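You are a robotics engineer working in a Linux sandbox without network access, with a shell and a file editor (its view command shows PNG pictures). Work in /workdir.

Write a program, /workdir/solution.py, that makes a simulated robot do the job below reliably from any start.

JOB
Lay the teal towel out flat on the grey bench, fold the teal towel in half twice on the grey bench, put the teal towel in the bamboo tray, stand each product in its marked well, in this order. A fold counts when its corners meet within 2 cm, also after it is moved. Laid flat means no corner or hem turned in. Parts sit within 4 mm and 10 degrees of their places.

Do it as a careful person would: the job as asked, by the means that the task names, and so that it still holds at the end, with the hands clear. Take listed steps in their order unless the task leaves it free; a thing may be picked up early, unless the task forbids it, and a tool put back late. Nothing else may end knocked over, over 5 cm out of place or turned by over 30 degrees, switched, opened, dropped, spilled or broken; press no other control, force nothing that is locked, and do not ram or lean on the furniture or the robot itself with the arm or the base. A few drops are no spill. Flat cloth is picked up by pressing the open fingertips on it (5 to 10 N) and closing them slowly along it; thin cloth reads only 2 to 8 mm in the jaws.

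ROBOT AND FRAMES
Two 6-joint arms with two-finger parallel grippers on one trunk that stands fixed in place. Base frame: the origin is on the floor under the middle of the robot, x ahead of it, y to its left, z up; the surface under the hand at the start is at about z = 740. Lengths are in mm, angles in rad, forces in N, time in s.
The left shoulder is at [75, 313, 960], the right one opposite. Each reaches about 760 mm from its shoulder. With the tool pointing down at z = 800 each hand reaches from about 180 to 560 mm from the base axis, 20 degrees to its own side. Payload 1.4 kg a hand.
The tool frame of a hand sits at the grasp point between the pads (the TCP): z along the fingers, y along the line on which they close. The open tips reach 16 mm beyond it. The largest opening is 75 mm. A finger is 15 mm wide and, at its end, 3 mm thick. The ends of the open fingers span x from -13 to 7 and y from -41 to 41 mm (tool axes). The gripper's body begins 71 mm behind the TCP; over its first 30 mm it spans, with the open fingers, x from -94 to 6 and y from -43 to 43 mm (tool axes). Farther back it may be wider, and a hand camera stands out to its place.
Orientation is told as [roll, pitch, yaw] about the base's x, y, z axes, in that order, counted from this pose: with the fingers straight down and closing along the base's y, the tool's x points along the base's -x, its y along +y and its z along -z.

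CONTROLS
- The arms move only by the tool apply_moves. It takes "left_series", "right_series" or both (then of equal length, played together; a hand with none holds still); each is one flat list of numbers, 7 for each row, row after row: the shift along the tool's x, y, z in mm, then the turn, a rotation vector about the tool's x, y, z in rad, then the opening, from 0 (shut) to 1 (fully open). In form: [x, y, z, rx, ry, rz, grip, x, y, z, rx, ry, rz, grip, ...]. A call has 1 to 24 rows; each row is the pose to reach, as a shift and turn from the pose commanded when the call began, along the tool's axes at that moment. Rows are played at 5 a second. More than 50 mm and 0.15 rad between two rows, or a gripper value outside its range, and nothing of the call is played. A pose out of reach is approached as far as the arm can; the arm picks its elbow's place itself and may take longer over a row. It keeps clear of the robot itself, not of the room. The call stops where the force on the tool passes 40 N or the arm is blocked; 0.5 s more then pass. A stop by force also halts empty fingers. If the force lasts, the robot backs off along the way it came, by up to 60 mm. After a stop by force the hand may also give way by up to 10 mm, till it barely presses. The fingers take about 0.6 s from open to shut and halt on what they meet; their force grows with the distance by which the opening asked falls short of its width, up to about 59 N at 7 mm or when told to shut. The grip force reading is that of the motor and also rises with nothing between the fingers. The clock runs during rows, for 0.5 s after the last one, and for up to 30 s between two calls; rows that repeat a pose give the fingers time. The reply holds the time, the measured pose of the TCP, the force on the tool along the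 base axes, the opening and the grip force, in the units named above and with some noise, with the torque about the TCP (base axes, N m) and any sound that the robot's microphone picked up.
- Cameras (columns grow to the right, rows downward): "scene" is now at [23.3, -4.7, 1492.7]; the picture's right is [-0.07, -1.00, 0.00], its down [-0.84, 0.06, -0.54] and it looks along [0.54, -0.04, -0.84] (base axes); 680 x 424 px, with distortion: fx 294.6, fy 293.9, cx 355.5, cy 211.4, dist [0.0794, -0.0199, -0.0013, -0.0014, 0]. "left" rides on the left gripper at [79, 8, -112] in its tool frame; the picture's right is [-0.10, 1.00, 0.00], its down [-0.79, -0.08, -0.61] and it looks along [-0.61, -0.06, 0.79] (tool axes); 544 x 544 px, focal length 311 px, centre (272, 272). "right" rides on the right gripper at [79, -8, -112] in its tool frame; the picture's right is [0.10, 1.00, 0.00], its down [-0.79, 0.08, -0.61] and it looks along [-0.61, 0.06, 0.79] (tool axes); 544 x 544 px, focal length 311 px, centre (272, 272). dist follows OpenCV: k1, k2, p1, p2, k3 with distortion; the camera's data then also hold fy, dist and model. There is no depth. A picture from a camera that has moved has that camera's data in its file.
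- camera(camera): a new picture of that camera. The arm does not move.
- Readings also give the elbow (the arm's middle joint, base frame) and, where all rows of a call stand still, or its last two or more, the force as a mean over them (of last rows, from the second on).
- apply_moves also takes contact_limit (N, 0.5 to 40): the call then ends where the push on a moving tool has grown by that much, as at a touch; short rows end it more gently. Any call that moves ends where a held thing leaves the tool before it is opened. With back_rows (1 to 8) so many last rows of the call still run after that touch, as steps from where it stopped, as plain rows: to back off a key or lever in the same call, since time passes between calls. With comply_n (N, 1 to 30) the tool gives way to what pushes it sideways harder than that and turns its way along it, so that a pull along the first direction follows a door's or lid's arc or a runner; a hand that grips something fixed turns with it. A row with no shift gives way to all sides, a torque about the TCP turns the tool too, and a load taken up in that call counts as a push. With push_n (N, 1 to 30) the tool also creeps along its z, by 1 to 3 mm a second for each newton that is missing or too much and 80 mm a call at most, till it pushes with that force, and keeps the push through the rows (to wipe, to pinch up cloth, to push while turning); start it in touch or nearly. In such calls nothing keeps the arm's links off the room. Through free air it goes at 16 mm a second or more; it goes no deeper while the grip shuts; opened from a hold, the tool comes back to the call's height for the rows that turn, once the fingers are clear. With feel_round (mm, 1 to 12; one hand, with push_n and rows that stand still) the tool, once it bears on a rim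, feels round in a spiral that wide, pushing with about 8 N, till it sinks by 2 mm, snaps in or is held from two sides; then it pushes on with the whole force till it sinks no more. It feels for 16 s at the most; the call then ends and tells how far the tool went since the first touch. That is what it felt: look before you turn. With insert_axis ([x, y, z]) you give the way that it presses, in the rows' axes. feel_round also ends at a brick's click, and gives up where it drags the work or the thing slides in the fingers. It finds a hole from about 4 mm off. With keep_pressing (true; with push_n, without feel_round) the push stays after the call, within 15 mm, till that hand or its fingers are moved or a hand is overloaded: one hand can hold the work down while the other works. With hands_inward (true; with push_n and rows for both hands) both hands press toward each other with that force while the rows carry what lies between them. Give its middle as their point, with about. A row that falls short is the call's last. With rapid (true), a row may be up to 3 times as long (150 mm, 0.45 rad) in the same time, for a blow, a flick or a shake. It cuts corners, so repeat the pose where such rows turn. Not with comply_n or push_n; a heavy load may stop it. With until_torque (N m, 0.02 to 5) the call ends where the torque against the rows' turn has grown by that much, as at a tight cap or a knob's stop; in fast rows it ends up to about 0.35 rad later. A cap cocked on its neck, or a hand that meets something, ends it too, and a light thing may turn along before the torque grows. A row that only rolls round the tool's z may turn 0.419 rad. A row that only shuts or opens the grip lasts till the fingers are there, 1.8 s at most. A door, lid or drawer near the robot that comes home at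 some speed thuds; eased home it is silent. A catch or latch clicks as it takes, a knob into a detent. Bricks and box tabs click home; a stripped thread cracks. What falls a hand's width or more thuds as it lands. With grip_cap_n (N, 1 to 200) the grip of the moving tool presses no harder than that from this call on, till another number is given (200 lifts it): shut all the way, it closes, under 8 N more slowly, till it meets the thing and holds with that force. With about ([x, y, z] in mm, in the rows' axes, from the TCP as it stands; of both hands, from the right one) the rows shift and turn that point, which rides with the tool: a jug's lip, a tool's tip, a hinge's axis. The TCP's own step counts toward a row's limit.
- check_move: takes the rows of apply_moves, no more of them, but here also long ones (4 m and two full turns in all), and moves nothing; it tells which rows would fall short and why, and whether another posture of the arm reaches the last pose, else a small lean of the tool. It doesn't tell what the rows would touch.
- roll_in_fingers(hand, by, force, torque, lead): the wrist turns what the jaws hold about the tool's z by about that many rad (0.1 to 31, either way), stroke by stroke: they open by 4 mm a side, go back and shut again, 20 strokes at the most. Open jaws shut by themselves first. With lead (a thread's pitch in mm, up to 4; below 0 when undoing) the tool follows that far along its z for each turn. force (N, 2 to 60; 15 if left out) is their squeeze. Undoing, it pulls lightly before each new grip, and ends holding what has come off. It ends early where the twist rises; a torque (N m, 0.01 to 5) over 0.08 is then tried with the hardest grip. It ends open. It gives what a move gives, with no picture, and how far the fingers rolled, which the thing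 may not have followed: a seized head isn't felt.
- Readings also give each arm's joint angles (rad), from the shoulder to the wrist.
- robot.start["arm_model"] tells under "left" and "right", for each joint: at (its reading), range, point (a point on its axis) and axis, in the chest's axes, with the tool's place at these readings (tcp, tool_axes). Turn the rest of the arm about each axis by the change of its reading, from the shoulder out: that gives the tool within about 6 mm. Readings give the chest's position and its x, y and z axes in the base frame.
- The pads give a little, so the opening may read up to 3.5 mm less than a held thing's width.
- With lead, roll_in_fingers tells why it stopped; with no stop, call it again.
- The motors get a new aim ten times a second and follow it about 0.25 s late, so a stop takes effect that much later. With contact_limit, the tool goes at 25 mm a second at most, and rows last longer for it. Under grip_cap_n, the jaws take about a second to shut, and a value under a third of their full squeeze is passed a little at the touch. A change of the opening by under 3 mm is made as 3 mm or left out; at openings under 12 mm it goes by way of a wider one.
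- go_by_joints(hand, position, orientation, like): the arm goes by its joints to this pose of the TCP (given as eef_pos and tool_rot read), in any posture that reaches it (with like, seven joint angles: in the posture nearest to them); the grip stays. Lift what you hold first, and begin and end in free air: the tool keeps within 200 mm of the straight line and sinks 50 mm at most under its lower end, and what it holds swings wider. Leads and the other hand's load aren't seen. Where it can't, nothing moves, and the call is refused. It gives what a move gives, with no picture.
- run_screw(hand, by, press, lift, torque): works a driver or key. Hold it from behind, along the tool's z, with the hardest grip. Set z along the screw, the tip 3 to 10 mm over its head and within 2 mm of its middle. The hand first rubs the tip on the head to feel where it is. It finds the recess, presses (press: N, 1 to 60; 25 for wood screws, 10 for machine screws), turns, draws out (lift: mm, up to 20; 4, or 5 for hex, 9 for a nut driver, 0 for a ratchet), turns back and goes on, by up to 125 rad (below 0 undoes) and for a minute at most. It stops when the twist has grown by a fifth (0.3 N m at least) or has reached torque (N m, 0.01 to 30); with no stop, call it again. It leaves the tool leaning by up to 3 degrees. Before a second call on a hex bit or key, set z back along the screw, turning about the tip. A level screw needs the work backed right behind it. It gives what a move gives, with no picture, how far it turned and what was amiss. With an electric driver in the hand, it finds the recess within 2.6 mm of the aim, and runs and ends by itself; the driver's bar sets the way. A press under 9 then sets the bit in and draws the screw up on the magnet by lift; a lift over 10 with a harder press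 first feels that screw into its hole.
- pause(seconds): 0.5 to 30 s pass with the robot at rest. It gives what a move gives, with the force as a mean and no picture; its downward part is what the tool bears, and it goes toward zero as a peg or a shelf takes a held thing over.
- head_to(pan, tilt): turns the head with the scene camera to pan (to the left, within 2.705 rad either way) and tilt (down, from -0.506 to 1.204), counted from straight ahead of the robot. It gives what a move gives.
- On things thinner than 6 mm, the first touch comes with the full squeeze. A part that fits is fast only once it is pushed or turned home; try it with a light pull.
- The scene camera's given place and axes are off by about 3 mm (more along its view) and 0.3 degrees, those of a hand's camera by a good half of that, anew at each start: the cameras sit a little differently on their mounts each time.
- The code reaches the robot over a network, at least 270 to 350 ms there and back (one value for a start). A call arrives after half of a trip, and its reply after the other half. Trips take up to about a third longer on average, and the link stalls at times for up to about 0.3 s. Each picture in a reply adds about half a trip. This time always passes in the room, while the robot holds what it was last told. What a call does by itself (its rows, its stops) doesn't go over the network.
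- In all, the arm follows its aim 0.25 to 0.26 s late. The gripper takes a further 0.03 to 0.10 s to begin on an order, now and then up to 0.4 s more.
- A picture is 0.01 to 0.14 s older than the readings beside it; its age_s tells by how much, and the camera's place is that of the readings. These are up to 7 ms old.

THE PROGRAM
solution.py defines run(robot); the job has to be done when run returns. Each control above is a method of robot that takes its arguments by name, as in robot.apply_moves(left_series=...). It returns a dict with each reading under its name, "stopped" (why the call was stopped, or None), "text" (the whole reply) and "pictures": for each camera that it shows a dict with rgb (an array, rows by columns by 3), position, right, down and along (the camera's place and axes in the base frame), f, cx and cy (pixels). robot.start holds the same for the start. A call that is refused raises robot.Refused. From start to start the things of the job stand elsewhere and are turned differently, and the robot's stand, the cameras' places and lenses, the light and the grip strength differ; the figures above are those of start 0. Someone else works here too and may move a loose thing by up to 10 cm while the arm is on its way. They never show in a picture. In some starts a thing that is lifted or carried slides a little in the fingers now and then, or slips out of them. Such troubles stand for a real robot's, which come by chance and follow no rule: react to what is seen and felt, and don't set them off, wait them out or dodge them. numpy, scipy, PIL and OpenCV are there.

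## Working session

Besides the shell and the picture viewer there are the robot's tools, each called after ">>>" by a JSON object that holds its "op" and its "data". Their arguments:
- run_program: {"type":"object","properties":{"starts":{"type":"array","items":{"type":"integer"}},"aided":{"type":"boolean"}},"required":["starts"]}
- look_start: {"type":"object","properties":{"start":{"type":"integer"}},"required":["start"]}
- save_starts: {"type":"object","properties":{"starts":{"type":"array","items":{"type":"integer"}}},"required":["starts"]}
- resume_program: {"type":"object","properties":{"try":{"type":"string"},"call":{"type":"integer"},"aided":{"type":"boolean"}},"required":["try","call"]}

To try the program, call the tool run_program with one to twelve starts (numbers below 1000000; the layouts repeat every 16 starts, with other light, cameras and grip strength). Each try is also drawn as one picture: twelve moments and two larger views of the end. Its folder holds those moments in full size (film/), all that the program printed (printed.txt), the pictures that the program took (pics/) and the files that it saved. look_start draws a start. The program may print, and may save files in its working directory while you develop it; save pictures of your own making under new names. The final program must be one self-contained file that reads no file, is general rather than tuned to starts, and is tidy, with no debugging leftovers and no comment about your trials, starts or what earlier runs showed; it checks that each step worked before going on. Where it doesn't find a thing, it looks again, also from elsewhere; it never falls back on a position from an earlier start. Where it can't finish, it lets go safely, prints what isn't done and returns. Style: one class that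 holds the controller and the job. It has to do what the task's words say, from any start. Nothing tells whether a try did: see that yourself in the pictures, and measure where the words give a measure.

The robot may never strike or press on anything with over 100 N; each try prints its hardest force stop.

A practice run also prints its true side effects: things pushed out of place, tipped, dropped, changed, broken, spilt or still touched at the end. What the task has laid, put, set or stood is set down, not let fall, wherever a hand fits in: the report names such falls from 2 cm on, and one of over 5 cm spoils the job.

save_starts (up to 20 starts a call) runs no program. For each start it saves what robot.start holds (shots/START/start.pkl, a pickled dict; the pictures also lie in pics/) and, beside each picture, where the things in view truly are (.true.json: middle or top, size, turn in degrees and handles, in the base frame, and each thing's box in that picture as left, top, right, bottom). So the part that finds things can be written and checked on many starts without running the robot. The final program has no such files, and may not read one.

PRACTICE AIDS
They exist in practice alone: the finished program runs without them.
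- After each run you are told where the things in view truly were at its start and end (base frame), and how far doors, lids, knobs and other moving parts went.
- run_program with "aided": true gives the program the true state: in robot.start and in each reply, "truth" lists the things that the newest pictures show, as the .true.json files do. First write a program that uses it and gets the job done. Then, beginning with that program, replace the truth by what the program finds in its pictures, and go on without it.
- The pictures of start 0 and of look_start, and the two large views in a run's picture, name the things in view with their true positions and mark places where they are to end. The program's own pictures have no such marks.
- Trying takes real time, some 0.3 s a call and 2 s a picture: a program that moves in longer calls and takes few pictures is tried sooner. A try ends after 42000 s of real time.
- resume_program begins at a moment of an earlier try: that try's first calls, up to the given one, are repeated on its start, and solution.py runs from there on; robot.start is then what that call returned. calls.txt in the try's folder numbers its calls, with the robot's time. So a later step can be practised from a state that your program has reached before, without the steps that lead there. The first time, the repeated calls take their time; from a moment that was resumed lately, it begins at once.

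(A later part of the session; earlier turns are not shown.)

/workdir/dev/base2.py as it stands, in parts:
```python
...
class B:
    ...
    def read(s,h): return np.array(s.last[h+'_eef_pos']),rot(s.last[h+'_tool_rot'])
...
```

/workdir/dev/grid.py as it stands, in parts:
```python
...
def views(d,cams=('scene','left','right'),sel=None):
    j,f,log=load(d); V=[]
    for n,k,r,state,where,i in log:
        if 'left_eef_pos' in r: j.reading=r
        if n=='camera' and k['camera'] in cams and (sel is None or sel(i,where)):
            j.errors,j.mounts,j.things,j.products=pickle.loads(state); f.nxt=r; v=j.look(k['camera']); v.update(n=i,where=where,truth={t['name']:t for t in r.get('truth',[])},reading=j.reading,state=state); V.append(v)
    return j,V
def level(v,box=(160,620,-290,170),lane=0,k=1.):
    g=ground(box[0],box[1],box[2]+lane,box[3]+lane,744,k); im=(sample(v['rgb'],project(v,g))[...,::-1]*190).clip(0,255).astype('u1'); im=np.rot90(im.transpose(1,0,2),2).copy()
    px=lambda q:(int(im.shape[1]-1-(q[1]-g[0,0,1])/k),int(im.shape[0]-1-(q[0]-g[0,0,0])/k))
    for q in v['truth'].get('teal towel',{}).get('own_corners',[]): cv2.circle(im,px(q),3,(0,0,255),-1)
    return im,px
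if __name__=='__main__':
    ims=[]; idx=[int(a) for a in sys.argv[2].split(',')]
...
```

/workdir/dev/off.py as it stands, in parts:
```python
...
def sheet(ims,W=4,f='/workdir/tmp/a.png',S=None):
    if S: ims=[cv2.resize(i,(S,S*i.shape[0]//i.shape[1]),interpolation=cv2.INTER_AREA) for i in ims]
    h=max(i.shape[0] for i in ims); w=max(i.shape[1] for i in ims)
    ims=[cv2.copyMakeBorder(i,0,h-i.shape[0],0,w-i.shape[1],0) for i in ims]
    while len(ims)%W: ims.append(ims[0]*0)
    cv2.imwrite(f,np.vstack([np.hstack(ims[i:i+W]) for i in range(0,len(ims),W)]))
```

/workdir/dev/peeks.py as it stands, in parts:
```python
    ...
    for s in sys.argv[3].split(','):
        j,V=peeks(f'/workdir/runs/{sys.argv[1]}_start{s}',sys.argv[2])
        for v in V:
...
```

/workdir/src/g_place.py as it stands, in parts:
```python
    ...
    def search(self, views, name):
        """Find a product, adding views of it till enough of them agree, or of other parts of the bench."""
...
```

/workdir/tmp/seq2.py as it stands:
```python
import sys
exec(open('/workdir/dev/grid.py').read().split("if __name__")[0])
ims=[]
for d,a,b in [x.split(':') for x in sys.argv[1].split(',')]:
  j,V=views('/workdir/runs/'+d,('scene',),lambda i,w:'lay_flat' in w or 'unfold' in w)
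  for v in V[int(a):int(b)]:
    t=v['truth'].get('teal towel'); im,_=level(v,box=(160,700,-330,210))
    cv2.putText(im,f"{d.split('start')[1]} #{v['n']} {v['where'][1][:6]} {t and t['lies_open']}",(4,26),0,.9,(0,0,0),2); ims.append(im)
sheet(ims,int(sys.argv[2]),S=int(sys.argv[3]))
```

>>> {"op": "run_program", "data": {"starts": [64,65,66,67,68,70,72,73,74,76,77,79], "aided": true}}

```text
start 64: the program ran to its end; ended at 1395 s after 484 calls; force stops 0; side effects: none; picture: runs/063_start64/film.png
truly, at the start (base frame, mm): teal towel middle [404.0, 1.0, 758.0], its own corners [[280.0, -23.0, 743.0], [403.0, -98.0, 743.0], [526.0, -28.0, 743.0], [370.0, 110.0, 743.0]], 35% lying open; grey bench top [600.0, -55.0, 740.0], turned -90.0 degrees; facial tray top [399.0, -414.0, 745.0], turned -112.0 degrees; facial caddy middle [657.0, 210.0, 750.0], turned 38.0 degrees; small cleanser bottle middle [473.0, 266.0, 792.0], turned -85.0 degrees; small toner bottle middle [478.0, 198.0, 788.0], turned -85.0 degrees; small serum bottle middle [467.0, 334.0, 781.0], turned -85.0 degrees; small mask jar middle [410.0, 193.0, 769.0], turned -85.0 degrees; small cream jar middle [399.0, 328.0, 768.0], turned -85.0 degrees; small eye gel vial middle [405.0, 261.0, 776.0], turned -85.0 degrees; bamboo tray middle [399.0, -414.0, 751.0], turned -112.0 degrees; goods board middle [439.0, 263.0, 744.0], turned -85.0 degrees
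truly, at the end (base frame, mm): teal towel middle [401.0, -68.0, 746.0], its own corners [[527.0, 88.0, 743.0], [535.0, -217.0, 747.0], [287.0, -235.0, 743.0], [268.0, 81.0, 743.0]], 82% lying open; grey bench top [600.0, -55.0, 740.0], turned -90.0 degrees; facial tray top [399.0, -414.0, 745.0], turned -112.0 degrees; facial caddy middle [657.0, 210.0, 750.0], turned 38.0 degrees; small cleanser bottle middle [473.0, 266.0, 792.0], turned -85.0 degrees; small toner bottle middle [478.0, 198.0, 788.0], turned -85.0 degrees; small serum bottle middle [467.0, 334.0, 781.0], turned -85.0 degrees; small mask jar middle [410.0, 193.0, 769.0], turned -85.0 degrees; small cream jar middle [399.0, 328.0, 768.0], turned -85.0 degrees; small eye gel vial middle [405.0, 261.0, 776.0], turned -85.0 degrees; bamboo tray middle [399.0, -414.0, 751.0], turned -112.0 degrees; goods board middle [439.0, 263.0, 744.0], turned -85.0 degrees
EXC Unfinished("the towel won't lie flat")

start 65: the program ran to its end; ended at 737 s after 289 calls; force stops 0; side effects: none; picture: runs/063_start65/film.png
truly, at the start (base frame, mm): teal towel middle [404.0, 1.0, 758.0], its own corners [[280.0, -23.0, 743.0], [403.0, -98.0, 743.0], [526.0, -28.0, 743.0], [370.0, 110.0, 743.0]], 35% lying open; grey bench top [600.0, -55.0, 740.0], turned -90.0 degrees; facial tray top [405.0, -368.0, 745.0], turned -71.0 degrees; facial caddy middle [634.0, 233.0, 750.0], turned 106.0 degrees; small cleanser bottle middle [462.0, 247.0, 792.0], turned -90.0 degrees; small toner bottle middle [463.0, 179.0, 788.0], turned -90.0 degrees; small serum bottle middle [461.0, 315.0, 781.0], turned -90.0 degrees; small mask jar middle [395.0, 178.0, 769.0], turned -90.0 degrees; small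 cream jar middle [393.0, 314.0, 768.0], turned -90.0 degrees; small eye gel vial middle [394.0, 246.0, 776.0], turned -90.0 degrees; goods board middle [428.0, 247.0, 744.0], turned -90.0 degrees; bamboo tray middle [405.0, -368.0, 751.0], turned -71.0 degrees
truly, at the end (base frame, mm): teal towel middle [396.0, -375.0, 758.0], its own corners [[287.0, -362.0, 759.0], [298.0, -359.0, 766.0], [298.0, -343.0, 750.0], [290.0, -352.0, 755.0]], 27% lying open; grey bench top [600.0, -55.0, 740.0], turned -90.0 degrees; facial tray top [405.0, -368.0, 745.0], turned -71.0 degrees; facial caddy middle [634.0, 233.0, 750.0], turned 106.0 degrees; small cleanser bottle middle [462.0, 247.0, 792.0], turned -90.0 degrees; small toner bottle middle [463.0, 179.0, 788.0], turned -90.0 degrees; small serum bottle middle [461.0, 315.0, 781.0], turned -90.0 degrees; small mask jar middle [395.0, 178.0, 769.0], turned -90.0 degrees; small cream jar middle [393.0, 314.0, 768.0], turned -90.0 degrees; small eye gel vial middle [394.0, 246.0, 776.0], turned -90.0 degrees; bamboo tray middle [405.0, -368.0, 751.0], turned -71.0 degrees; goods board middle [428.0, 247.0, 744.0], turned -90.0 degrees
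1.0 125 | f1 [[10,-3],[-12,3]] | f2 [[10,-1],[-4,-6],[-15,-20]] 31 | stroked [[11,-2],[-1,-3],[-7,-8]] 18 | slid [[11,-2],[-1,-2],[-7,-8]] 19 | tray [[11,-1],[2,0],[-5,-1]] 15 | 310
1.0 551 | f1 [[9,-3],[-10,10]] | f2 [[10,-1],[9,-13],[-1,-22]] 23 | stroked [[10,-2],[15,-11],[7,-16]] 18 | slid [[10,-2],[16,-11],[8,-16]] 19 | tray [[11,-4],[19,-11],[8,-14]] 21 |

start 66: the program ran to its end; ended at 739 s after 303 calls; force stops 0; side effects: none; picture: runs/063_start66/film.png
truly, at the start (base frame, mm): teal towel middle [404.0, 1.0, 758.0], its own corners [[280.0, -23.0, 743.0], [403.0, -98.0, 743.0], [526.0, -28.0, 743.0], [370.0, 110.0, 743.0]], 35% lying open; grey bench top [600.0, -55.0, 740.0], turned -90.0 degrees; facial tray top [349.0, -353.0, 745.0], turned -75.0 degrees; facial caddy middle [654.0, 155.0, 750.0], turned 75.0 degrees; small cleanser bottle middle [466.0, 233.0, 792.0], turned -92.0 degrees; small toner bottle middle [464.0, 165.0, 788.0], turned -92.0 degrees; small serum bottle middle [467.0, 301.0, 781.0], turned -92.0 degrees; small mask jar middle [396.0, 167.0, 769.0], turned -92.0 degrees; small cream jar middle [400.0, 303.0, 768.0], turned -92.0 degrees; small eye gel vial middle [398.0, 235.0, 776.0], turned -92.0 degrees; goods board middle [432.0, 234.0, 744.0], turned -92.0 degrees; bamboo tray middle [349.0, -353.0, 751.0], turned -75.0 degrees
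truly, at the end (base frame, mm): teal towel middle [350.0, -355.0, 757.0], its own corners [[266.0, -309.0, 774.0], [253.0, -310.0, 748.0], [248.0, -324.0, 753.0], [248.0, -323.0, 763.0]], 27% lying open; grey bench top [600.0, -55.0, 740.0], turned -90.0 degrees; facial tray top [350.0, -352.0, 745.0], turned -75.0 degrees; facial caddy middle [654.0, 155.0, 750.0], turned 75.0 degrees; small cleanser bottle middle [466.0, 233.0, 792.0], turned -92.0 degrees; small toner bottle middle [464.0, 165.0, 788.0], turned -92.0 degrees; small serum bottle middle [467.0, 301.0, 781.0], turned -92.0 degrees; small mask jar middle [396.0, 167.0, 769.0], turned -92.0 degrees; small cream jar middle [400.0, 303.0, 768.0], turned -92.0 degrees; small eye gel vial middle [398.0, 235.0, 776.0], turned -92.0 degrees; bamboo tray middle [350.0, -352.0, 751.0], turned -75.0 degrees; goods board middle [432.0, 234.0, 744.0], turned -92.0 degrees
0.99 131 | f1 [[-1,-23],[-12,4]] | f2 [[2,-16],[-17,4],[-26,2]] 33 | stroked [[6,-13],[-11,6],[-20,10]] 33 | slid [[6,-13],[-10,6],[-19,10]] 33 | tray [[7,-33],[-4,-17],[-14,-13]] 33 | 311
0.99 558 | f1 [[4,-3],[-7,1]] | f2 [[3,-2],[2,-10],[-30,-14]] 35 | stroked [[3,-1],[3,-8],[-14,-6]] 18 | slid [[3,-1],[4,-7],[-14,-6]] 18 | tray [[11,-10],[10,-9],[-12,-5]] 23 |

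start 67: the program ran to its end; ended at 698 s after 266 calls; force stops 0; side effects: none; picture: runs/063_start67/film.png
truly, at the start (base frame, mm): teal towel middle [404.0, 1.0, 758.0], its own corners [[280.0, -23.0, 743.0], [403.0, -98.0, 743.0], [526.0, -28.0, 743.0], [370.0, 110.0, 743.0]], 35% lying open; grey bench top [600.0, -55.0, 740.0], turned -90.0 degrees; facial tray top [434.0, -433.0, 745.0], turned -121.0 degrees; facial caddy middle [641.0, 126.0, 750.0], turned -130.0 degrees; small cleanser bottle middle [475.0, 276.0, 792.0], turned -84.0 degrees; small toner bottle middle [482.0, 208.0, 788.0], turned -84.0 degrees; small serum bottle middle [467.0, 343.0, 781.0], turned -84.0 degrees; small mask jar middle [415.0, 201.0, 769.0], turned -84.0 degrees; small cream jar middle [399.0, 336.0, 768.0], turned -84.0 degrees; small eye gel vial middle [407.0, 268.0, 776.0], turned -84.0 degrees; goods board middle [441.0, 272.0, 744.0], turned -84.0 degrees
truly, at the end (base frame, mm): teal towel middle [318.0, -93.0, 744.0], its own corners [[230.0, 59.0, 743.0], [485.0, 50.0, 747.0], [449.0, -263.0, 743.0], [145.0, -225.0, 735.0]], 94% lying open; grey bench top [600.0, -55.0, 740.0], turned -90.0 degrees; facial tray top [434.0, -433.0, 745.0], turned -121.0 degrees; facial caddy middle [641.0, 126.0, 750.0], turned -130.0 degrees; small cleanser bottle middle [475.0, 276.0, 792.0], turned -84.0 degrees; small toner bottle middle [482.0, 208.0, 788.0], turned -84.0 degrees; small serum bottle middle [467.0, 343.0, 781.0], turned -84.0 degrees; small mask jar middle [415.0, 201.0, 769.0], turned -84.0 degrees; small cream jar middle [399.0, 336.0, 768.0], turned -84.0 degrees; small eye gel vial middle [407.0, 268.0,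 776.0], turned -84.0 degrees; bamboo tray middle [434.0, -433.0, 751.0], turned -121.0 degrees; goods board middle [441.0, 272.0, 744.0], turned -84.0 degrees
0.98 354 | f1 [[7,-9],[-14,10]] | f2 [[11,-6],[-2,0],[-9,-14]] 21 | stroked [[12,-7],[3,-1],[-1,-4]] 14 | slid [[11,-7],[2,0],[-3,-3]] 15 | tray [[13,-21],[5,-13],[-2,-13]] 25 | 544
EXC RuntimeError('long')

start 68: the program ran to its end; ended at 644 s after 250 calls; force stops 0; side effects: none; picture: runs/063_start68/film.png
truly, at the start (base frame, mm): teal towel middle [404.0, 1.0, 758.0], its own corners [[280.0, -23.0, 743.0], [403.0, -98.0, 743.0], [526.0, -28.0, 743.0], [370.0, 110.0, 743.0]], 35% lying open; grey bench top [600.0, -55.0, 740.0], turned -90.0 degrees; facial tray top [365.0, -434.0, 745.0], turned -77.0 degrees; facial caddy middle [647.0, 181.0, 750.0], turned 169.0 degrees; small cleanser bottle middle [468.0, 219.0, 792.0], turned -97.0 degrees; small toner bottle middle [460.0, 152.0, 788.0], turned -97.0 degrees; small serum bottle middle [477.0, 287.0, 781.0], turned -97.0 degrees; small mask jar middle [392.0, 160.0, 769.0], turned -97.0 degrees; small cream jar middle [409.0, 295.0, 768.0], turned -97.0 degrees; small eye gel vial middle [401.0, 228.0, 776.0], turned -97.0 degrees; goods board middle [435.0, 224.0, 744.0], turned -97.0 degrees
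truly, at the end (base frame, mm): teal towel middle [316.0, -37.0, 750.0], its own corners [[234.0, -222.0, 749.0], [297.0, 59.0, 743.0], [293.0, 46.0, 747.0], [502.0, -75.0, 743.0]], 59% lying open; grey bench top [600.0, -55.0, 740.0], turned -90.0 degrees; facial tray top [366.0, -433.0, 745.0], turned -77.0 degrees; facial caddy middle [647.0, 181.0, 750.0], turned 169.0 degrees; small cleanser bottle middle [468.0, 219.0, 792.0], turned -97.0 degrees; small toner bottle middle [460.0, 152.0, 788.0], turned -97.0 degrees; small serum bottle middle [477.0, 287.0, 781.0], turned -97.0 degrees; small mask jar middle [392.0, 160.0, 769.0], turned -97.0 degrees; small cream jar middle [409.0, 295.0, 768.0], turned -97.0 degrees; small eye gel vial middle [401.0, 228.0, 776.0], turned -97.0 degrees; bamboo tray middle [366.0, -433.0, 751.0], turned -77.0 degrees; goods board middle [435.0, 224.0, 744.0], turned -97.0 degrees
0.99 195 | f1 [[7,-7],[-14,1]] | f2 [[6,-6],[-7,-1],[-16,-5]] 22 | stroked [[7,-8],[-6,-1],[-9,-1]] 17 | slid [[7,-8],[-6,-2],[-9,-2]] 16 | tray [[9,-26],[-1,-22],[-8,-19]] 27 | 381
EXC RuntimeError('long')

start 70: the program ran to its end; ended at 826 s after 322 calls; force stops 0; side effects: none; picture: runs/063_start70/film.png
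truly, at the start (base frame, mm): teal towel middle [404.0, 1.0, 758.0], its own corners [[280.0, -23.0, 743.0], [403.0, -98.0, 743.0], [526.0, -28.0, 743.0], [370.0, 110.0, 743.0]], 35% lying open; grey bench top [600.0, -55.0, 740.0], turned -90.0 degrees; facial tray top [407.0, -379.0, 745.0], turned -73.0 degrees; facial caddy middle [656.0, 152.0, 750.0], turned 155.0 degrees; small cleanser bottle middle [472.0, 240.0, 792.0], turned -99.0 degrees; small toner bottle middle [461.0, 173.0, 788.0], turned -99.0 degrees; small serum bottle middle [482.0, 307.0, 781.0], turned -99.0 degrees; small mask jar middle [394.0, 183.0, 769.0], turned -99.0 degrees; small cream jar middle [415.0, 318.0, 768.0], turned -99.0 degrees; small eye gel vial middle [404.0, 251.0, 776.0], turned -99.0 degrees; bamboo tray middle [407.0, -379.0, 751.0], turned -73.0 degrees; goods board middle [438.0, 245.0, 744.0], turned -99.0 degrees
truly, at the end (base frame, mm): teal towel middle [413.0, -373.0, 758.0], its own corners [[329.0, -335.0, 751.0], [302.0, -342.0, 748.0], [321.0, -328.0, 764.0], [339.0, -295.0, 753.0]], 30% lying open; grey bench top [600.0, -55.0, 740.0], turned -90.0 degrees; facial tray top [407.0, -378.0, 745.0], turned -73.0 degrees; facial caddy middle [656.0, 152.0, 750.0], turned 155.0 degrees; small cleanser bottle middle [472.0, 240.0, 792.0], turned -99.0 degrees; small toner bottle middle [461.0, 173.0, 788.0], turned -99.0 degrees; small serum bottle middle [482.0, 307.0, 781.0], turned -99.0 degrees; small mask jar middle [394.0, 183.0, 769.0], turned -99.0 degrees; small cream jar middle [415.0, 318.0, 768.0], turned -99.0 degrees; small eye gel vial middle [404.0, 251.0, 776.0], turned -99.0 degrees; bamboo tray middle [407.0, -378.0, 751.0], turned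 -73.0 degrees; goods board middle [438.0, 245.0, 744.0], turned -99.0 degrees
0.99 122 | f1 [[9,-7],[-13,13]] | f2 [[9,-5],[6,-12],[-10,-9]] 19 | stroked [[10,-4],[7,-10],[-8,0]] 18 | slid [[9,-4],[8,-9],[-8,0]] 18 | tray [[14,-22],[16,-26],[-1,-17]] 30 | 310
0.98 635 | f1 [[10,-2],[-14,2]] | f2 [[7,-2],[-1,-7],[-15,-12]] 24 | stroked [[6,-3],[32,-5],[6,10]] 32 | slid [[7,-3],[32,-4],[7,10]] 31 | tray [[22,-35],[50,-33],[28,-26]] 59 |

start 72: the program ran to its end; ended at 680 s after 263 calls; force stops 0; side effects: none; picture: runs/063_start72/film.png
truly, at the start (base frame, mm): teal towel middle [404.0, 1.0, 758.0], its own corners [[280.0, -23.0, 743.0], [403.0, -98.0, 743.0], [526.0, -28.0, 743.0], [370.0, 110.0, 743.0]], 35% lying open; grey bench top [600.0, -55.0, 740.0], turned -90.0 degrees; facial tray top [355.0, -404.0, 745.0], turned -66.0 degrees; facial caddy middle [671.0, 267.0, 750.0], turned -168.0 degrees; small cleanser bottle middle [465.0, 250.0, 792.0], turned -95.0 degrees; small toner bottle middle [459.0, 182.0, 788.0], turned -95.0 degrees; small serum bottle middle [471.0, 318.0, 781.0], turned -95.0 degrees; small mask jar middle [391.0, 188.0, 769.0], turned -95.0 degrees; small cream jar middle [403.0, 324.0, 768.0], turned -95.0 degrees; small eye gel vial middle [397.0, 256.0, 776.0], turned -95.0 degrees; goods board middle [431.0, 253.0, 744.0], turned -95.0 degrees; bamboo tray middle [355.0, -404.0, 751.0], turned -66.0 degrees
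truly, at the end (base frame, mm): teal towel middle [283.0, 5.0, 748.0], its own corners [[236.0, -211.0, 748.0], [460.0, 8.0, 743.0], [290.0, 58.0, 754.0], [354.0, 70.0, 743.0]], 57% lying open; grey bench top [600.0, -55.0, 740.0], turned -90.0 degrees; facial tray top [355.0, -404.0, 745.0], turned -66.0 degrees; facial caddy middle [671.0, 267.0, 750.0], turned -168.0 degrees; small cleanser bottle middle [465.0, 250.0, 792.0], turned -95.0 degrees; small toner bottle middle [459.0, 182.0, 788.0], turned -95.0 degrees; small serum bottle middle [471.0, 318.0, 781.0], turned -95.0 degrees; small mask jar middle [391.0, 188.0, 769.0], turned -95.0 degrees; small cream jar middle [403.0, 324.0, 768.0], turned -95.0 degrees; small eye gel vial middle [397.0, 256.0, 776.0], turned -95.0 degrees; bamboo tray middle [355.0, -404.0, 751.0], turned -66.0 degrees; goods board middle [431.0, 253.0, 744.0], turned -95.0 degrees
0.98 287 | f1 [[13,-5],[-18,7]] | f2 [[14,-4],[-2,-9],[-10,-19]] 28 | stroked [[13,-5],[1,-7],[-3,-13]] 17 | slid [[13,-4],[1,-8],[-2,-13]] 17 | tray [[13,-4],[6,-9],[-2,-11]] 16 | 468
EXC RuntimeError('long')

start 73: the program ran to its end; ended at 1504 s after 529 calls; force stops 0; side effects: none; picture: runs/063_start73/film.png
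truly, at the start (base frame, mm): teal towel middle [404.0, -49.0, 758.0], its own corners [[280.0, -73.0, 743.0], [403.0, -148.0, 743.0], [526.0, -78.0, 743.0], [370.0, 60.0, 743.0]], 35% lying open; grey bench top [600.0, -105.0, 740.0], turned -90.0 degrees; facial tray top [383.0, -418.0, 745.0], turned -87.0 degrees; facial caddy middle [637.0, 104.0, 750.0], turned -6.0 degrees; small cleanser bottle middle [482.0, 204.0, 792.0], turned -89.0 degrees; small toner bottle middle [483.0, 136.0, 788.0], turned -89.0 degrees; small serum bottle middle [480.0, 272.0, 781.0], turned -89.0 degrees; small mask jar middle [415.0, 135.0, 769.0], turned -89.0 degrees; small cream jar middle [412.0, 271.0, 768.0], turned -89.0 degrees; small eye gel vial middle [414.0, 203.0, 776.0], turned -89.0 degrees; bamboo tray middle [383.0, -418.0, 751.0], turned -87.0 degrees; goods board middle [448.0, 204.0, 744.0], turned -89.0 degrees
truly, at the end (base frame, mm): teal towel middle [368.0, -142.0, 746.0], its own corners [[405.0, -265.0, 744.0], [512.0, -61.0, 743.0], [243.0, 33.0, 743.0], [263.0, -245.0, 744.0]], 83% lying open; grey bench top [600.0, -105.0, 740.0], turned -90.0 degrees; facial tray top [389.0, -422.0, 745.0], turned -88.0 degrees; facial caddy middle [637.0, 104.0, 750.0], turned -6.0 degrees; small cleanser bottle middle [482.0, 204.0, 792.0], turned -89.0 degrees; small toner bottle middle [483.0, 136.0, 788.0], turned -89.0 degrees; small serum bottle middle [480.0, 272.0, 781.0], turned -89.0 degrees; small mask jar middle [415.0, 135.0, 769.0], turned -89.0 degrees; small cream jar middle [412.0, 271.0, 768.0], turned -89.0 degrees; small eye gel vial middle [414.0, 203.0, 776.0], turned -89.0 degrees; bamboo tray middle [389.0, -422.0, 751.0], turned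 -88.0 degrees; goods board middle [448.0, 204.0, 744.0], turned -89.0 degrees
EXC Unfinished("the towel won't lie flat")

start 74: the program ran to its end; ended at 683 s after 281 calls; force stops 0; side effects: none; picture: runs/063_start74/film.png
truly, at the start (base frame, mm): teal towel middle [404.0, 1.0, 758.0], its own corners [[280.0, -23.0, 743.0], [403.0, -98.0, 743.0], [526.0, -28.0, 743.0], [370.0, 110.0, 743.0]], 35% lying open; grey bench top [600.0, -55.0, 740.0], turned -90.0 degrees; facial tray top [419.0, -454.0, 745.0], turned -70.0 degrees; facial caddy middle [663.0, 120.0, 750.0], turned -77.0 degrees; small cleanser bottle middle [473.0, 244.0, 792.0], turned -85.0 degrees; small toner bottle middle [478.0, 176.0, 788.0], turned -85.0 degrees; small serum bottle middle [452.0, 385.0, 752.0], turned -176.0 degrees; small mask jar middle [411.0, 170.0, 769.0], turned -85.0 degrees; small cream jar middle [399.0, 306.0, 768.0], turned -85.0 degrees; small eye gel vial middle [405.0, 238.0, 776.0], turned -85.0 degrees; goods board middle [439.0, 241.0, 744.0], turned -85.0 degrees; bamboo tray middle [419.0, -454.0, 751.0], turned -70.0 degrees
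truly, at the end (base frame, mm): teal towel middle [345.0, -57.0, 748.0], its own corners [[281.0, -210.0, 776.0], [315.0, 61.0, 770.0], [394.0, 88.0, 743.0], [517.0, -168.0, 743.0]], 71% lying open; grey bench top [600.0, -55.0, 740.0], turned -90.0 degrees; facial tray top [419.0, -454.0, 745.0], turned -70.0 degrees; facial caddy middle [663.0, 120.0, 750.0], turned -77.0 degrees; small cleanser bottle middle [473.0, 244.0, 792.0], turned -85.0 degrees; small toner bottle middle [478.0, 176.0, 788.0], turned -85.0 degrees; small serum bottle middle [452.0, 385.0, 752.0], turned -176.0 degrees; small mask jar middle [411.0, 170.0, 769.0], turned -85.0 degrees; small cream jar middle [399.0, 306.0, 768.0], turned -85.0 degrees; small eye gel vial middle [405.0, 238.0, 776.0], turned -85.0 degrees; bamboo tray middle [419.0, -454.0, 751.0], turned -70.0 degrees; goods board middle [439.0, 241.0, 744.0], turned -85.0 degrees
0.99 101 | f1 [[-5,-16],[-11,-6]] | f2 [[0,-7],[-5,-4],[-15,0]] 16 | stroked [[3,-6],[-1,-3],[-7,3]] 13 | slid [[3,-6],[-1,-3],[-8,1]] 12 | tray [[5,-22],[3,-19],[-8,-11]] 23 | 301
EXC RuntimeError('long')

start 76: the program ran to its end; ended at 646 s after 248 calls; force stops 0; side effects: none; picture: runs/063_start76/film.png
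truly, at the start (base frame, mm): teal towel middle [404.0, -49.0, 758.0], its own corners [[280.0, -73.0, 743.0], [403.0, -148.0, 743.0], [526.0, -78.0, 743.0], [370.0, 60.0, 743.0]], 35% lying open; grey bench top [600.0, -105.0, 740.0], turned -90.0 degrees; facial tray top [448.0, -420.0, 745.0], turned -120.0 degrees; facial caddy middle [647.0, 178.0, 750.0], turned 140.0 degrees; small cleanser bottle middle [469.0, 192.0, 792.0], turned -101.0 degrees; small toner bottle middle [456.0, 125.0, 788.0], turned -101.0 degrees; small serum bottle middle [482.0, 258.0, 781.0], turned -101.0 degrees; small mask jar middle [390.0, 137.0, 769.0], turned -101.0 degrees; small cream jar middle [415.0, 271.0, 768.0], turned -101.0 degrees; small eye gel vial middle [402.0, 204.0, 776.0], turned -101.0 degrees; goods board middle [436.0, 198.0, 744.0], turned -101.0 degrees; bamboo tray middle [448.0, -420.0, 751.0], turned -120.0 degrees
truly, at the end (base frame, mm): teal towel middle [421.0, -90.0, 745.0], its own corners [[285.0, -257.0, 743.0], [562.0, -224.0, 743.0], [530.0, 77.0, 743.0], [273.0, 53.0, 744.0]], 85% lying open; grey bench top [600.0, -105.0, 740.0], turned -90.0 degrees; facial tray top [448.0, -420.0, 745.0], turned -120.0 degrees; facial caddy middle [647.0, 178.0, 750.0], turned 140.0 degrees; small cleanser bottle middle [469.0, 191.0, 792.0], turned -101.0 degrees; small toner bottle middle [456.0, 124.0, 788.0], turned -101.0 degrees; small serum bottle middle [481.0, 258.0, 781.0], turned -101.0 degrees; small mask jar middle [401.0, 143.0, 769.0], turned -102.0 degrees; small cream jar middle [414.0, 271.0, 768.0], turned -101.0 degrees; small eye gel vial middle [402.0, 204.0, 776.0], turned -101.0 degrees; bamboo tray middle [448.0, -420.0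, 751.0], turned -120.0 degrees; goods board middle [435.0, 198.0, 744.0], turned -101.0 degrees
1.0 98 | f1 [[7,-3],[-14,6]] | f2 [[7,-3],[4,-15],[-4,-23]] 22 | stroked [[9,-3],[14,-14],[6,-16]] 20 | slid [[9,-2],[14,-13],[5,-15]] 19 | tray [[12,-13],[20,-18],[6,-16]] 26 | 286
EXC RuntimeError('long')

start 77: the program ran to its end; ended at 485 s after 206 calls; force stops 0; side effects: none; picture: runs/063_start77/film.png
truly, at the start (base frame, mm): teal towel middle [404.0, 101.0, 758.0], its own corners [[280.0, 77.0, 743.0], [403.0, 2.0, 743.0], [526.0, 72.0, 743.0], [370.0, 210.0, 743.0]], 35% lying open; grey bench top [600.0, 45.0, 740.0], turned -90.0 degrees; facial tray top [360.0, -261.0, 745.0], turned -110.0 degrees; facial caddy middle [668.0, 263.0, 750.0], turned 71.0 degrees; small cleanser bottle middle [466.0, 339.0, 792.0], turned -94.0 degrees; small toner bottle middle [461.0, 271.0, 788.0], turned -94.0 degrees; small serum bottle middle [471.0, 407.0, 781.0], turned -94.0 degrees; small mask jar middle [393.0, 276.0, 769.0], turned -94.0 degrees; small cream jar middle [373.0, 459.0, 764.0], turned 179.0 degrees; small eye gel vial middle [398.0, 344.0, 776.0], turned -94.0 degrees; bamboo tray middle [360.0, -261.0, 751.0], turned -110.0 degrees; goods board middle [432.0, 341.0, 744.0], turned -94.0 degrees
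truly, at the end (base frame, mm): teal towel middle [365.0, 18.0, 746.0], its own corners [[198.0, 50.0, 751.0], [498.0, 105.0, 762.0], [506.0, 106.0, 747.0], [199.0, 52.0, 745.0]], 48% lying open; grey bench top [600.0, 45.0, 740.0], turned -90.0 degrees; facial tray top [360.0, -261.0, 745.0], turned -110.0 degrees; facial caddy middle [668.0, 263.0, 750.0], turned 71.0 degrees; small cleanser bottle middle [466.0, 339.0, 792.0], turned -94.0 degrees; small toner bottle middle [434.0, 313.0, 762.0], turned -153.0 degrees; small serum bottle middle [471.0, 407.0, 781.0], turned -94.0 degrees; small mask jar middle [393.0, 276.0, 769.0], turned -94.0 degrees; small cream jar middle [373.0, 459.0, 764.0], turned 179.0 degrees; small eye gel vial middle [398.0, 344.0, 776.0], turned -94.0 degrees; goods board middle [432.0, 342.0, 744.0], turned -94.0 degrees; bamboo tray middle [360.0, -261.0, 751.0], turned -110.0 degrees
1.0 110 | f1 [[2,-12],[-11,6]] | f2 [[4,-10],[-6,4],[-17,-7]] 21 | stroked [[7,-8],[-2,3],[-11,2]] 20 | slid [[7,-9],[-3,3],[-12,1]] 21 | tray [[11,-18],[5,-14],[-4,-11]] 21 | 296
0.99 370 | f1 [[3,-2],[-9,-2]] | nofold
f2 [[1,-2],[-304,-1],[-312,-1]] 313 |

start 79: the program ran to its end; ended at 657 s after 249 calls; force stops 0; side effects: none; picture: runs/063_start79/film.png
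truly, at the start (base frame, mm): teal towel middle [404.0, 1.0, 758.0], its own corners [[280.0, -23.0, 743.0], [403.0, -98.0, 743.0], [526.0, -28.0, 743.0], [370.0, 110.0, 743.0]], 35% lying open; grey bench top [600.0, -55.0, 740.0], turned -90.0 degrees; facial tray top [351.0, -433.0, 745.0], turned -81.0 degrees; facial caddy middle [666.0, 118.0, 750.0], turned 67.0 degrees; small cleanser bottle middle [485.0, 246.0, 792.0], turned -91.0 degrees; small toner bottle middle [484.0, 178.0, 788.0], turned -91.0 degrees; small serum bottle middle [486.0, 314.0, 781.0], turned -91.0 degrees; small mask jar middle [416.0, 179.0, 769.0], turned -91.0 degrees; small cream jar middle [418.0, 315.0, 768.0], turned -91.0 degrees; small eye gel vial middle [417.0, 247.0, 776.0], turned -91.0 degrees; bamboo tray middle [351.0, -433.0, 751.0], turned -81.0 degrees; goods board middle [451.0, 246.0, 744.0], turned -91.0 degrees
truly, at the end (base frame, mm): teal towel middle [389.0, -62.0, 744.0], its own corners [[301.0, -220.0, 743.0], [319.0, 91.0, 743.0], [544.0, 90.0, 743.0], [536.0, -214.0, 743.0]], 87% lying open; grey bench top [600.0, -55.0, 740.0], turned -90.0 degrees; facial tray top [351.0, -433.0, 745.0], turned -81.0 degrees; facial caddy middle [666.0, 118.0, 750.0], turned 67.0 degrees; small cleanser bottle middle [485.0, 246.0, 792.0], turned -91.0 degrees; small toner bottle middle [484.0, 178.0, 788.0], turned -91.0 degrees; small serum bottle middle [486.0, 314.0, 781.0], turned -91.0 degrees; small mask jar middle [416.0, 179.0, 769.0], turned -91.0 degrees; small cream jar middle [418.0, 315.0, 768.0], turned -91.0 degrees; small eye gel vial middle [417.0, 247.0, 776.0], turned -91.0 degrees; bamboo tray middle [351.0, -433.0, 751.0], turned -81.0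 degrees; goods board middle [451.0, 246.0, 744.0], turned -91.0 degrees
0.99 111 | f1 [[9,0],[-11,11]] | f2 [[7,3],[5,0],[-9,-6]] 18 | stroked [[5,2],[6,1],[-6,2]] 12 | slid [[6,3],[6,2],[-5,1]] 11 | tray [[11,-12],[13,-11],[-1,-5]] 17 | 293
EXC RuntimeError('long')
```

```bash
cd /workdir; python3 tmp/seq2.py 063_start64:1:17,063_start73:1:17 8 200; for s in 64 73; do grep FLAT runs/063_start$s/out.txt | head -12; echo; done
```

```text
FLAT 0.335 [143. 144. 214. 142.] [True, False, False, False] [[403.0, -98.0], [280.0, -27.0]]
FLAT 0.827 [273. 297. 307. 285.] [True, False, False, True] [[246.0, -201.0], [233.0, 84.0]]
FLAT 0.892 [286. 293. 316. 303.] [True, False, False, True] [[231.0, -211.0], [218.0, 92.0]]
FLAT 0.916 [289. 292. 312. 309.] [True, False, True, True] [[224.0, -212.0], [212.0, 97.0]]
FLAT 0.754 [300. 300. 249. 259.] [False, True, True, True] [[231.0, -197.0], [241.0, 62.0]]
FLAT 0.828 [253. 300. 251. 279.] [True, True, True, False] [[264.0, -214.0], [280.0, 64.0]]
FLAT 0.841 [258. 301. 245. 302.] [True, True, True, True] [[268.0, -222.0], [277.0, 79.0]]
FLAT 0.897 [266. 304. 300. 302.] [True, True, True, True] [[233.0, -218.0], [222.0, 85.0]]
FLAT 0.908 [266. 303. 303. 309.] [True, True, True, True] [[228.0, -220.0], [216.0, 89.0]]
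FLAT 0.807 [203. 306. 294. 289.] [True, True, True, True] [[280.0, -258.0], [185.0, 15.0]]
FLAT 0.888 [254. 306. 296. 305.] [True, True, True, True] [[222.0, -230.0], [193.0, 74.0]]
FLAT 0.895 [258. 307. 294. 308.] [True, True, True, True] [[217.0, -228.0], [196.0, 79.0]]

FLAT 0.333 [141. 143. 216. 143.] [False, False, False, True] [[407.0, -150.0], [283.0, -79.0]]
FLAT 0.844 [273. 296. 288. 293.] [True, True, True, True] [[263.0, -272.0], [225.0, 19.0]]
FLAT 0.924 [302. 298. 294. 307.] [True, True, True, True] [[232.0, -276.0], [209.0, 30.0]]
FLAT 0.931 [304. 300. 295. 309.] [True, True, True, True] [[229.0, -276.0], [208.0, 32.0]]
FLAT 0.834 [276. 317. 261. 285.] [True, True, True, True] [[238.0, -265.0], [245.0, 21.0]]
FLAT 0.864 [284. 316. 268. 303.] [True, True, True, True] [[219.0, -275.0], [215.0, 28.0]]
FLAT 0.87 [282. 317. 268. 309.] [True, True, True, True] [[217.0, -279.0], [215.0, 30.0]]
FLAT 0.73 [254. 309. 216. 311.] [True, True, True, True] [[308.0, -293.0], [299.0, 18.0]]
FLAT 0.75 [258. 317. 225. 305.] [True, True, True, True] [[227.0, -283.0], [225.0, 22.0]]
FLAT 0.729 [243. 317. 243. 287.] [False, True, True, False] [[253.0, -258.0], [248.0, 29.0]]
FLAT 0.804 [228. 317. 260. 309.] [True, True, True, True] [[318.0, -308.0], [266.0, -4.0]]
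FLAT 0.875 [269. 309. 271. 308.] [True, True, True, True] [[227.0, -286.0], [225.0, 23.0]]
```

View /workdir/tmp/a.png

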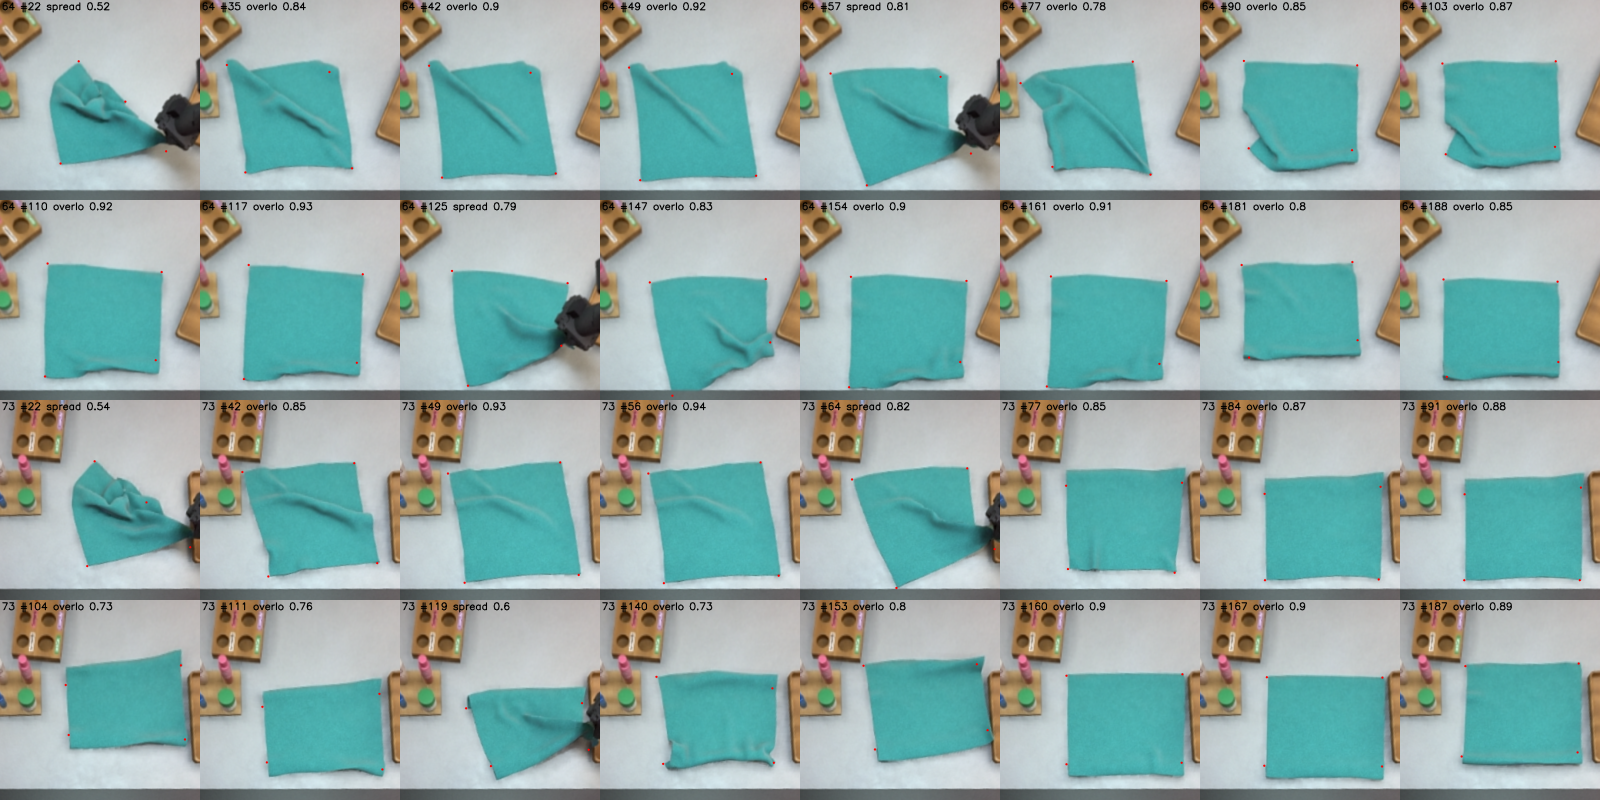

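```bash
cd /workdir; for s in 64 73; do awk '$1>=19 && $1<=(("'$s'"=="64")?33:75) || /^ +>>/' runs/063_start$s/out.txt | grep -E "spread|>>" | head -$((s==64?18:42)) | cut -c1-190; echo; done; python3 - <<'E'
from PIL import Image
print(Image.open('/workdir/runs/063_start73/film.png').size)
E
ls runs/063_start73/film
```

```text
19 46.0 pinch/take_corner/spread r tips [309.7 -30.7 747.3] err [ 0.6  7.  17.9] [ 1.8 -0.   0.2] F [0.5, 0.4, 9.9] gap 4.1
21 51.3 carry/drape/spread r tips [ 302.4 -229.   794.3] err [-2.5  0.1 -0.7] [-0.2  0.5 -1.1] F [0.9, 0.8, -0.3] gap 3.6
22 cam scene look/spread/lay_flat [[291, -239, 806], [425, -129, 743], [534, -3, 743], [258, 46, 743]] 806.0 0.52
24 cam left look/take_corner/spread [[291, -239, 806], [425, -129, 743], [534, -3, 743], [258, 46, 743]] 806.0 0.52
27 69.1 pinch/take_corner/spread l tips [270.3  20.1 750. ] err [ 0.6 -5.  20.5] [-1.6  1.1  0.3] F [1.3, 0.0, 9.1] gap 4.1
29 74.8 carry/spread/lay_flat l tips [ 530.7   59.3 1074.6] err [-4.1 -1.6 -0.3] [-0.1  0.6 -0.2] F [-0.4, 0.3, -0.7] gap 3.6
29 74.8 carry/spread/lay_flat r tips [ 529.2 -179.3 1073.6] err [-5.5  1.5 -1.2] [0.4 1.5 0.2] F [-4.0, -1.4, -3.0] gap 3.6
30 80.5 carry/lay_down/spread l tips [252.2  61.9 755.4] err [2.  0.9 2.4] [ 0.1 -0.8 -0.3] F [0.1, 1.1, 0.6] gap 3.6
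30 80.5 carry/lay_down/spread r tips [ 254.8 -182.2  752.6] err [ 4.5 -1.1 -0.2] [-0.5 -1.6  0.6] F [-2.3, -2.2, 1.2] gap 3.4
31 81.8 carry/lay_down/spread l tips [251.8  60.9 750.7] err [ 1.6 -0.1  9.7] [ 0.1 -0.6 -0.1] F [-0.4, 2.5, 6.2] gap 3.6
31 81.8 carry/lay_down/spread r tips [ 256.  -181.8  747.7] err [ 5.6 -0.7  6.8] [-0.4 -1.6  0.3] F [-0.7, -0.9, 10.8] gap 3.4
     >> ['stopped in row 3 (left hand): the held thing left the tool; the commanded pose is now the measured one']
     >> ['stopped in row 9 (left hand): the held thing left the tool; the commanded pose is now the measured one']
     >> ['stopped in row 3 (left hand): the held thing left the tool; the commanded pose is now the measured one']
     >> ['stopped in row 12 (left hand): the held thing left the tool; the commanded pose is now the measured one']
     >> ['stopped in row 3 (right hand): the held thing left the tool; the commanded pose is now the measured one']
     >> ['stopped in row 3 (left hand): the held thing left the tool; the commanded pose is now the measured one']
     >> ['stopped in row 3 (left hand): the held thing left the tool; the commanded pose is now the measured one']

19 50.4 pinch/take_corner/spread r tips [296.7 -65.3 739.9] err [ 0.7  5.  10.5] [1.3 0.4 0.1] F [-1.2, 0.1, 6.3] gap 4.2
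21 55.6 carry/drape/spread r tips [ 304.3 -291.9  795.2] err [-0.7  0.3  0.2] [ 0.   0.1 -0.5] F [-0.4, 0.2, -1.9] gap 3.5
22 cam scene look/spread/lay_flat [[302, -304, 808], [423, -186, 743], [534, -46, 743], [251, -26, 743]] 808.0 0.54
24 cam left look/take_corner/spread [[302, -304, 808], [423, -186, 743], [534, -46, 743], [251, -26, 743]] 808.0 0.54
27 75.2 pinch/take_corner/spread l tips [270.6 -50.5 745.7] err [-0.4 -5.9 16.2] [-1.7  0.6  0.2] F [3.0, -3.0, 6.4] gap 3.2
     >> ['stopped in row 3 (left hand): the held thing left the tool; the commanded pose is now the measured one']
30 79.5 take_corner/spread/lay_flat l tips [270.1 -46.  816.8] err [-1.5  0.9 -2.2] [0.3 0.1 0.3] F [-0.4, -0.4, 0.0] gap 75.0
31 cam left look/take_corner/spread [[301, -304, 808], [423, -186, 743], [528, -29, 743], [236, -32, 743]] 808.0 0.55
34 94.1 pinch/take_corner/spread l tips [260.1 -57.1 745.5] err [ 3.  -3.4 16.1] [-1.1 -0.   0.3] F [-0.7, 2.0, 5.8] gap 3.9
36 99.9 carry/spread/lay_flat l tips [ 532.7   -8.1 1073.4] err [-2.2 -0.9 -1.5] [-0.2  0.6  0.2] F [3.2, -2.2, 2.2] gap 3.6
36 99.9 carry/spread/lay_flat r tips [ 530.2 -238.2 1071.2] err [-4.5  0.6 -3.6] [ 1.   1.7 -0.1] F [-0.8, 0.9, -0.1] gap 3.5
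37 105.6 carry/lay_down/spread l tips [254.9  -3.8 754.7] err [4.6 3.4 1.8] [ 0.2 -1.1 -0.1] F [-3.4, 3.2, 1.1] gap 3.6
37 105.6 carry/lay_down/spread r tips [ 254.8 -239.1  752.3] err [ 4.5  0.  -0.6] [-0.4 -1.2 -0.3] F [-0.2, -0.3, -0.1] gap 3.5
38 106.9 carry/lay_down/spread l tips [253.5  -5.3 746.3] err [3.3 1.9 5.4] [ 0.2 -0.8 -0. ] F [-0.4, 1.6, 5.4] gap 3.6
38 106.9 carry/lay_down/spread r tips [ 253.8 -239.7  742.1] err [ 3.5 -0.7  1.2] [-0.4 -0.9 -0.3] F [-0.3, 0.0, 4.6] gap 3.5
58 cam right look/take_corner/spread [[225, -273, 749], [531, -224, 743], [501, 79, 743], [205, 37, 744]] 760.0 0.94
61 165.3 pinch/take_corner/spread r tips [ 227.2 -254.8  740.4] err [-5.3 -2.3 10.7] [-1.3  1.8 -0.2] F [0.4, 1.3, 7.7] gap 4.7
63 169.7 carry/drape/spread r tips [ 303.3 -292.1  795.1] err [-1.7  0.2  0.2] [-0.4  0.3 -0.9] F [-0.1, 0.1, 0.3] gap 4.4
64 cam scene look/spread/lay_flat [[297, -316, 785], [515, -242, 743], [485, 69, 743], [192, -51, 744]] 819.0 0.82
66 cam left look/take_corner/spread [[297, -316, 785], [515, -242, 743], [485, 69, 743], [192, -51, 744]] 819.0 0.82
69 188.7 pinch/take_corner/spread l tips [215.3 -73.9 749.2] err [-0.4 -7.2 19.4] [-2.4  2.   0.6] F [-1.2, 1.9, 6.1] gap 5.5
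71 194.9 carry/spread/lay_flat l tips [ 530.4  -10.2 1074.1] err [-4.5 -0.4 -0.7] [ 0.1  0.7 -0.2] F [-1.7, -0.3, -0.1] gap 2.6
71 194.9 carry/spread/lay_flat r tips [ 533.7 -235.9 1071.4] err [-1.1  0.5 -3.4] [ 0.6  1.3 -0.4] F [-4.4, 0.5, -5.1] gap 4.5
72 200.6 carry/lay_down/spread l tips [255.   -8.7 755.3] err [4.7 1.1 2.4] [-0.  -1.2 -0.1] F [-1.0, 1.5, 1.8] gap 2.6
72 200.6 carry/lay_down/spread r tips [ 253.2 -236.1  753. ] err [2.9 0.4 0. ] [-0.1 -0.9 -0.4] F [3.2, -1.2, -2.5] gap 4.3
73 201.8 carry/lay_down/spread l tips [254.1 -10.2 752.6] err [ 3.9 -0.4 11.7] [-0.3 -0.9 -0.1] F [-1.0, 2.8, 5.5] gap 2.6
73 201.8 carry/lay_down/spread r tips [ 251.5 -236.2  744.3] err [1.3 0.3 3.3] [-0.2 -0.4 -0.4] F [0.7, -0.8, 5.4] gap 4.2
     >> ['stopped in row 12 (left hand): the held thing left the tool; the commanded pose is now the measured one']
     >> ['stopped in row 2 (right hand): the held thing left the tool; the commanded pose is now the measured one']
     >> ['stopped in row 3 (left hand): the held thing left the tool; the commanded pose is now the measured one']
     >> ['stopped in row 3 (right hand): the held thing left the tool; the commanded pose is now the measured one']
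     >> ['stopped in row 3 (left hand): the held thing left the tool; the commanded pose is now the measured one']
     >> ['stopped in row 5 (right hand): the held thing left the tool; the commanded pose is now the measured one']
     >> ['stopped in row 3 (right hand): the held thing left the tool; the commanded pose is now the measured one']
     >> ['stopped in row 3 (right hand): the held thing left the tool; the commanded pose is now the measured one']
     >> ['stopped in row 12 (right hand): the held thing left the tool; the commanded pose is now the measured one']
     >> ['stopped in row 7 (right hand): the held thing left the tool; the commanded pose is now the measured one']
     >> ['stopped in row 3 (right hand): the held thing left the tool; the commanded pose is now the measured one']
     >> ['stopped in row 8 (left hand): the held thing left the tool; the commanded pose is now the measured one']

(1280, 1000)
00_0s.png
01_100s.png
02_170s.png
03_338s.png
04_490s.png
05_660s.png
06_828s.png
07_1035s.png
08_1143s.png
09_1306s.png
10_1399s.png
11_1504s.png
```

```bash
cd /workdir; cat > tmp/seq3.py <<'E'
import sys,re
exec(open('/workdir/dev/grid.py').read().split("if __name__")[0])
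ims=[]; N=int(sys.argv[3])
for s in sys.argv[2].split(','):
  d=f'/workdir/runs/{sys.argv[1]}_start{s}'; n0=int(re.search(r'MARK tray (\d+)',open(d+'/out.txt').read()).group(1))
  j,V=views(d,('scene',),lambda i,w:i>n0 and 'tw' not in w)
  row=[]
  for v in V[:N]:
    t=v['truth'].get('teal towel'); im,_=level(v,box=(160,700,-330,210))
    cv2.putText(im,f"{s} #{v['n']} {v['where'][1][:4]} {t and t['lies_open']}",(4,30),0,1.1,(0,0,0),2); row.append(im)
  ims+=row+[row[0]*0]*(N-len(row))
sheet(ims,N,S=int(sys.argv[4]))
E
python3 tmp/seq3.py 063 65,66,68,70,74,76,79,72 10 165
```

```text
(no output)
```

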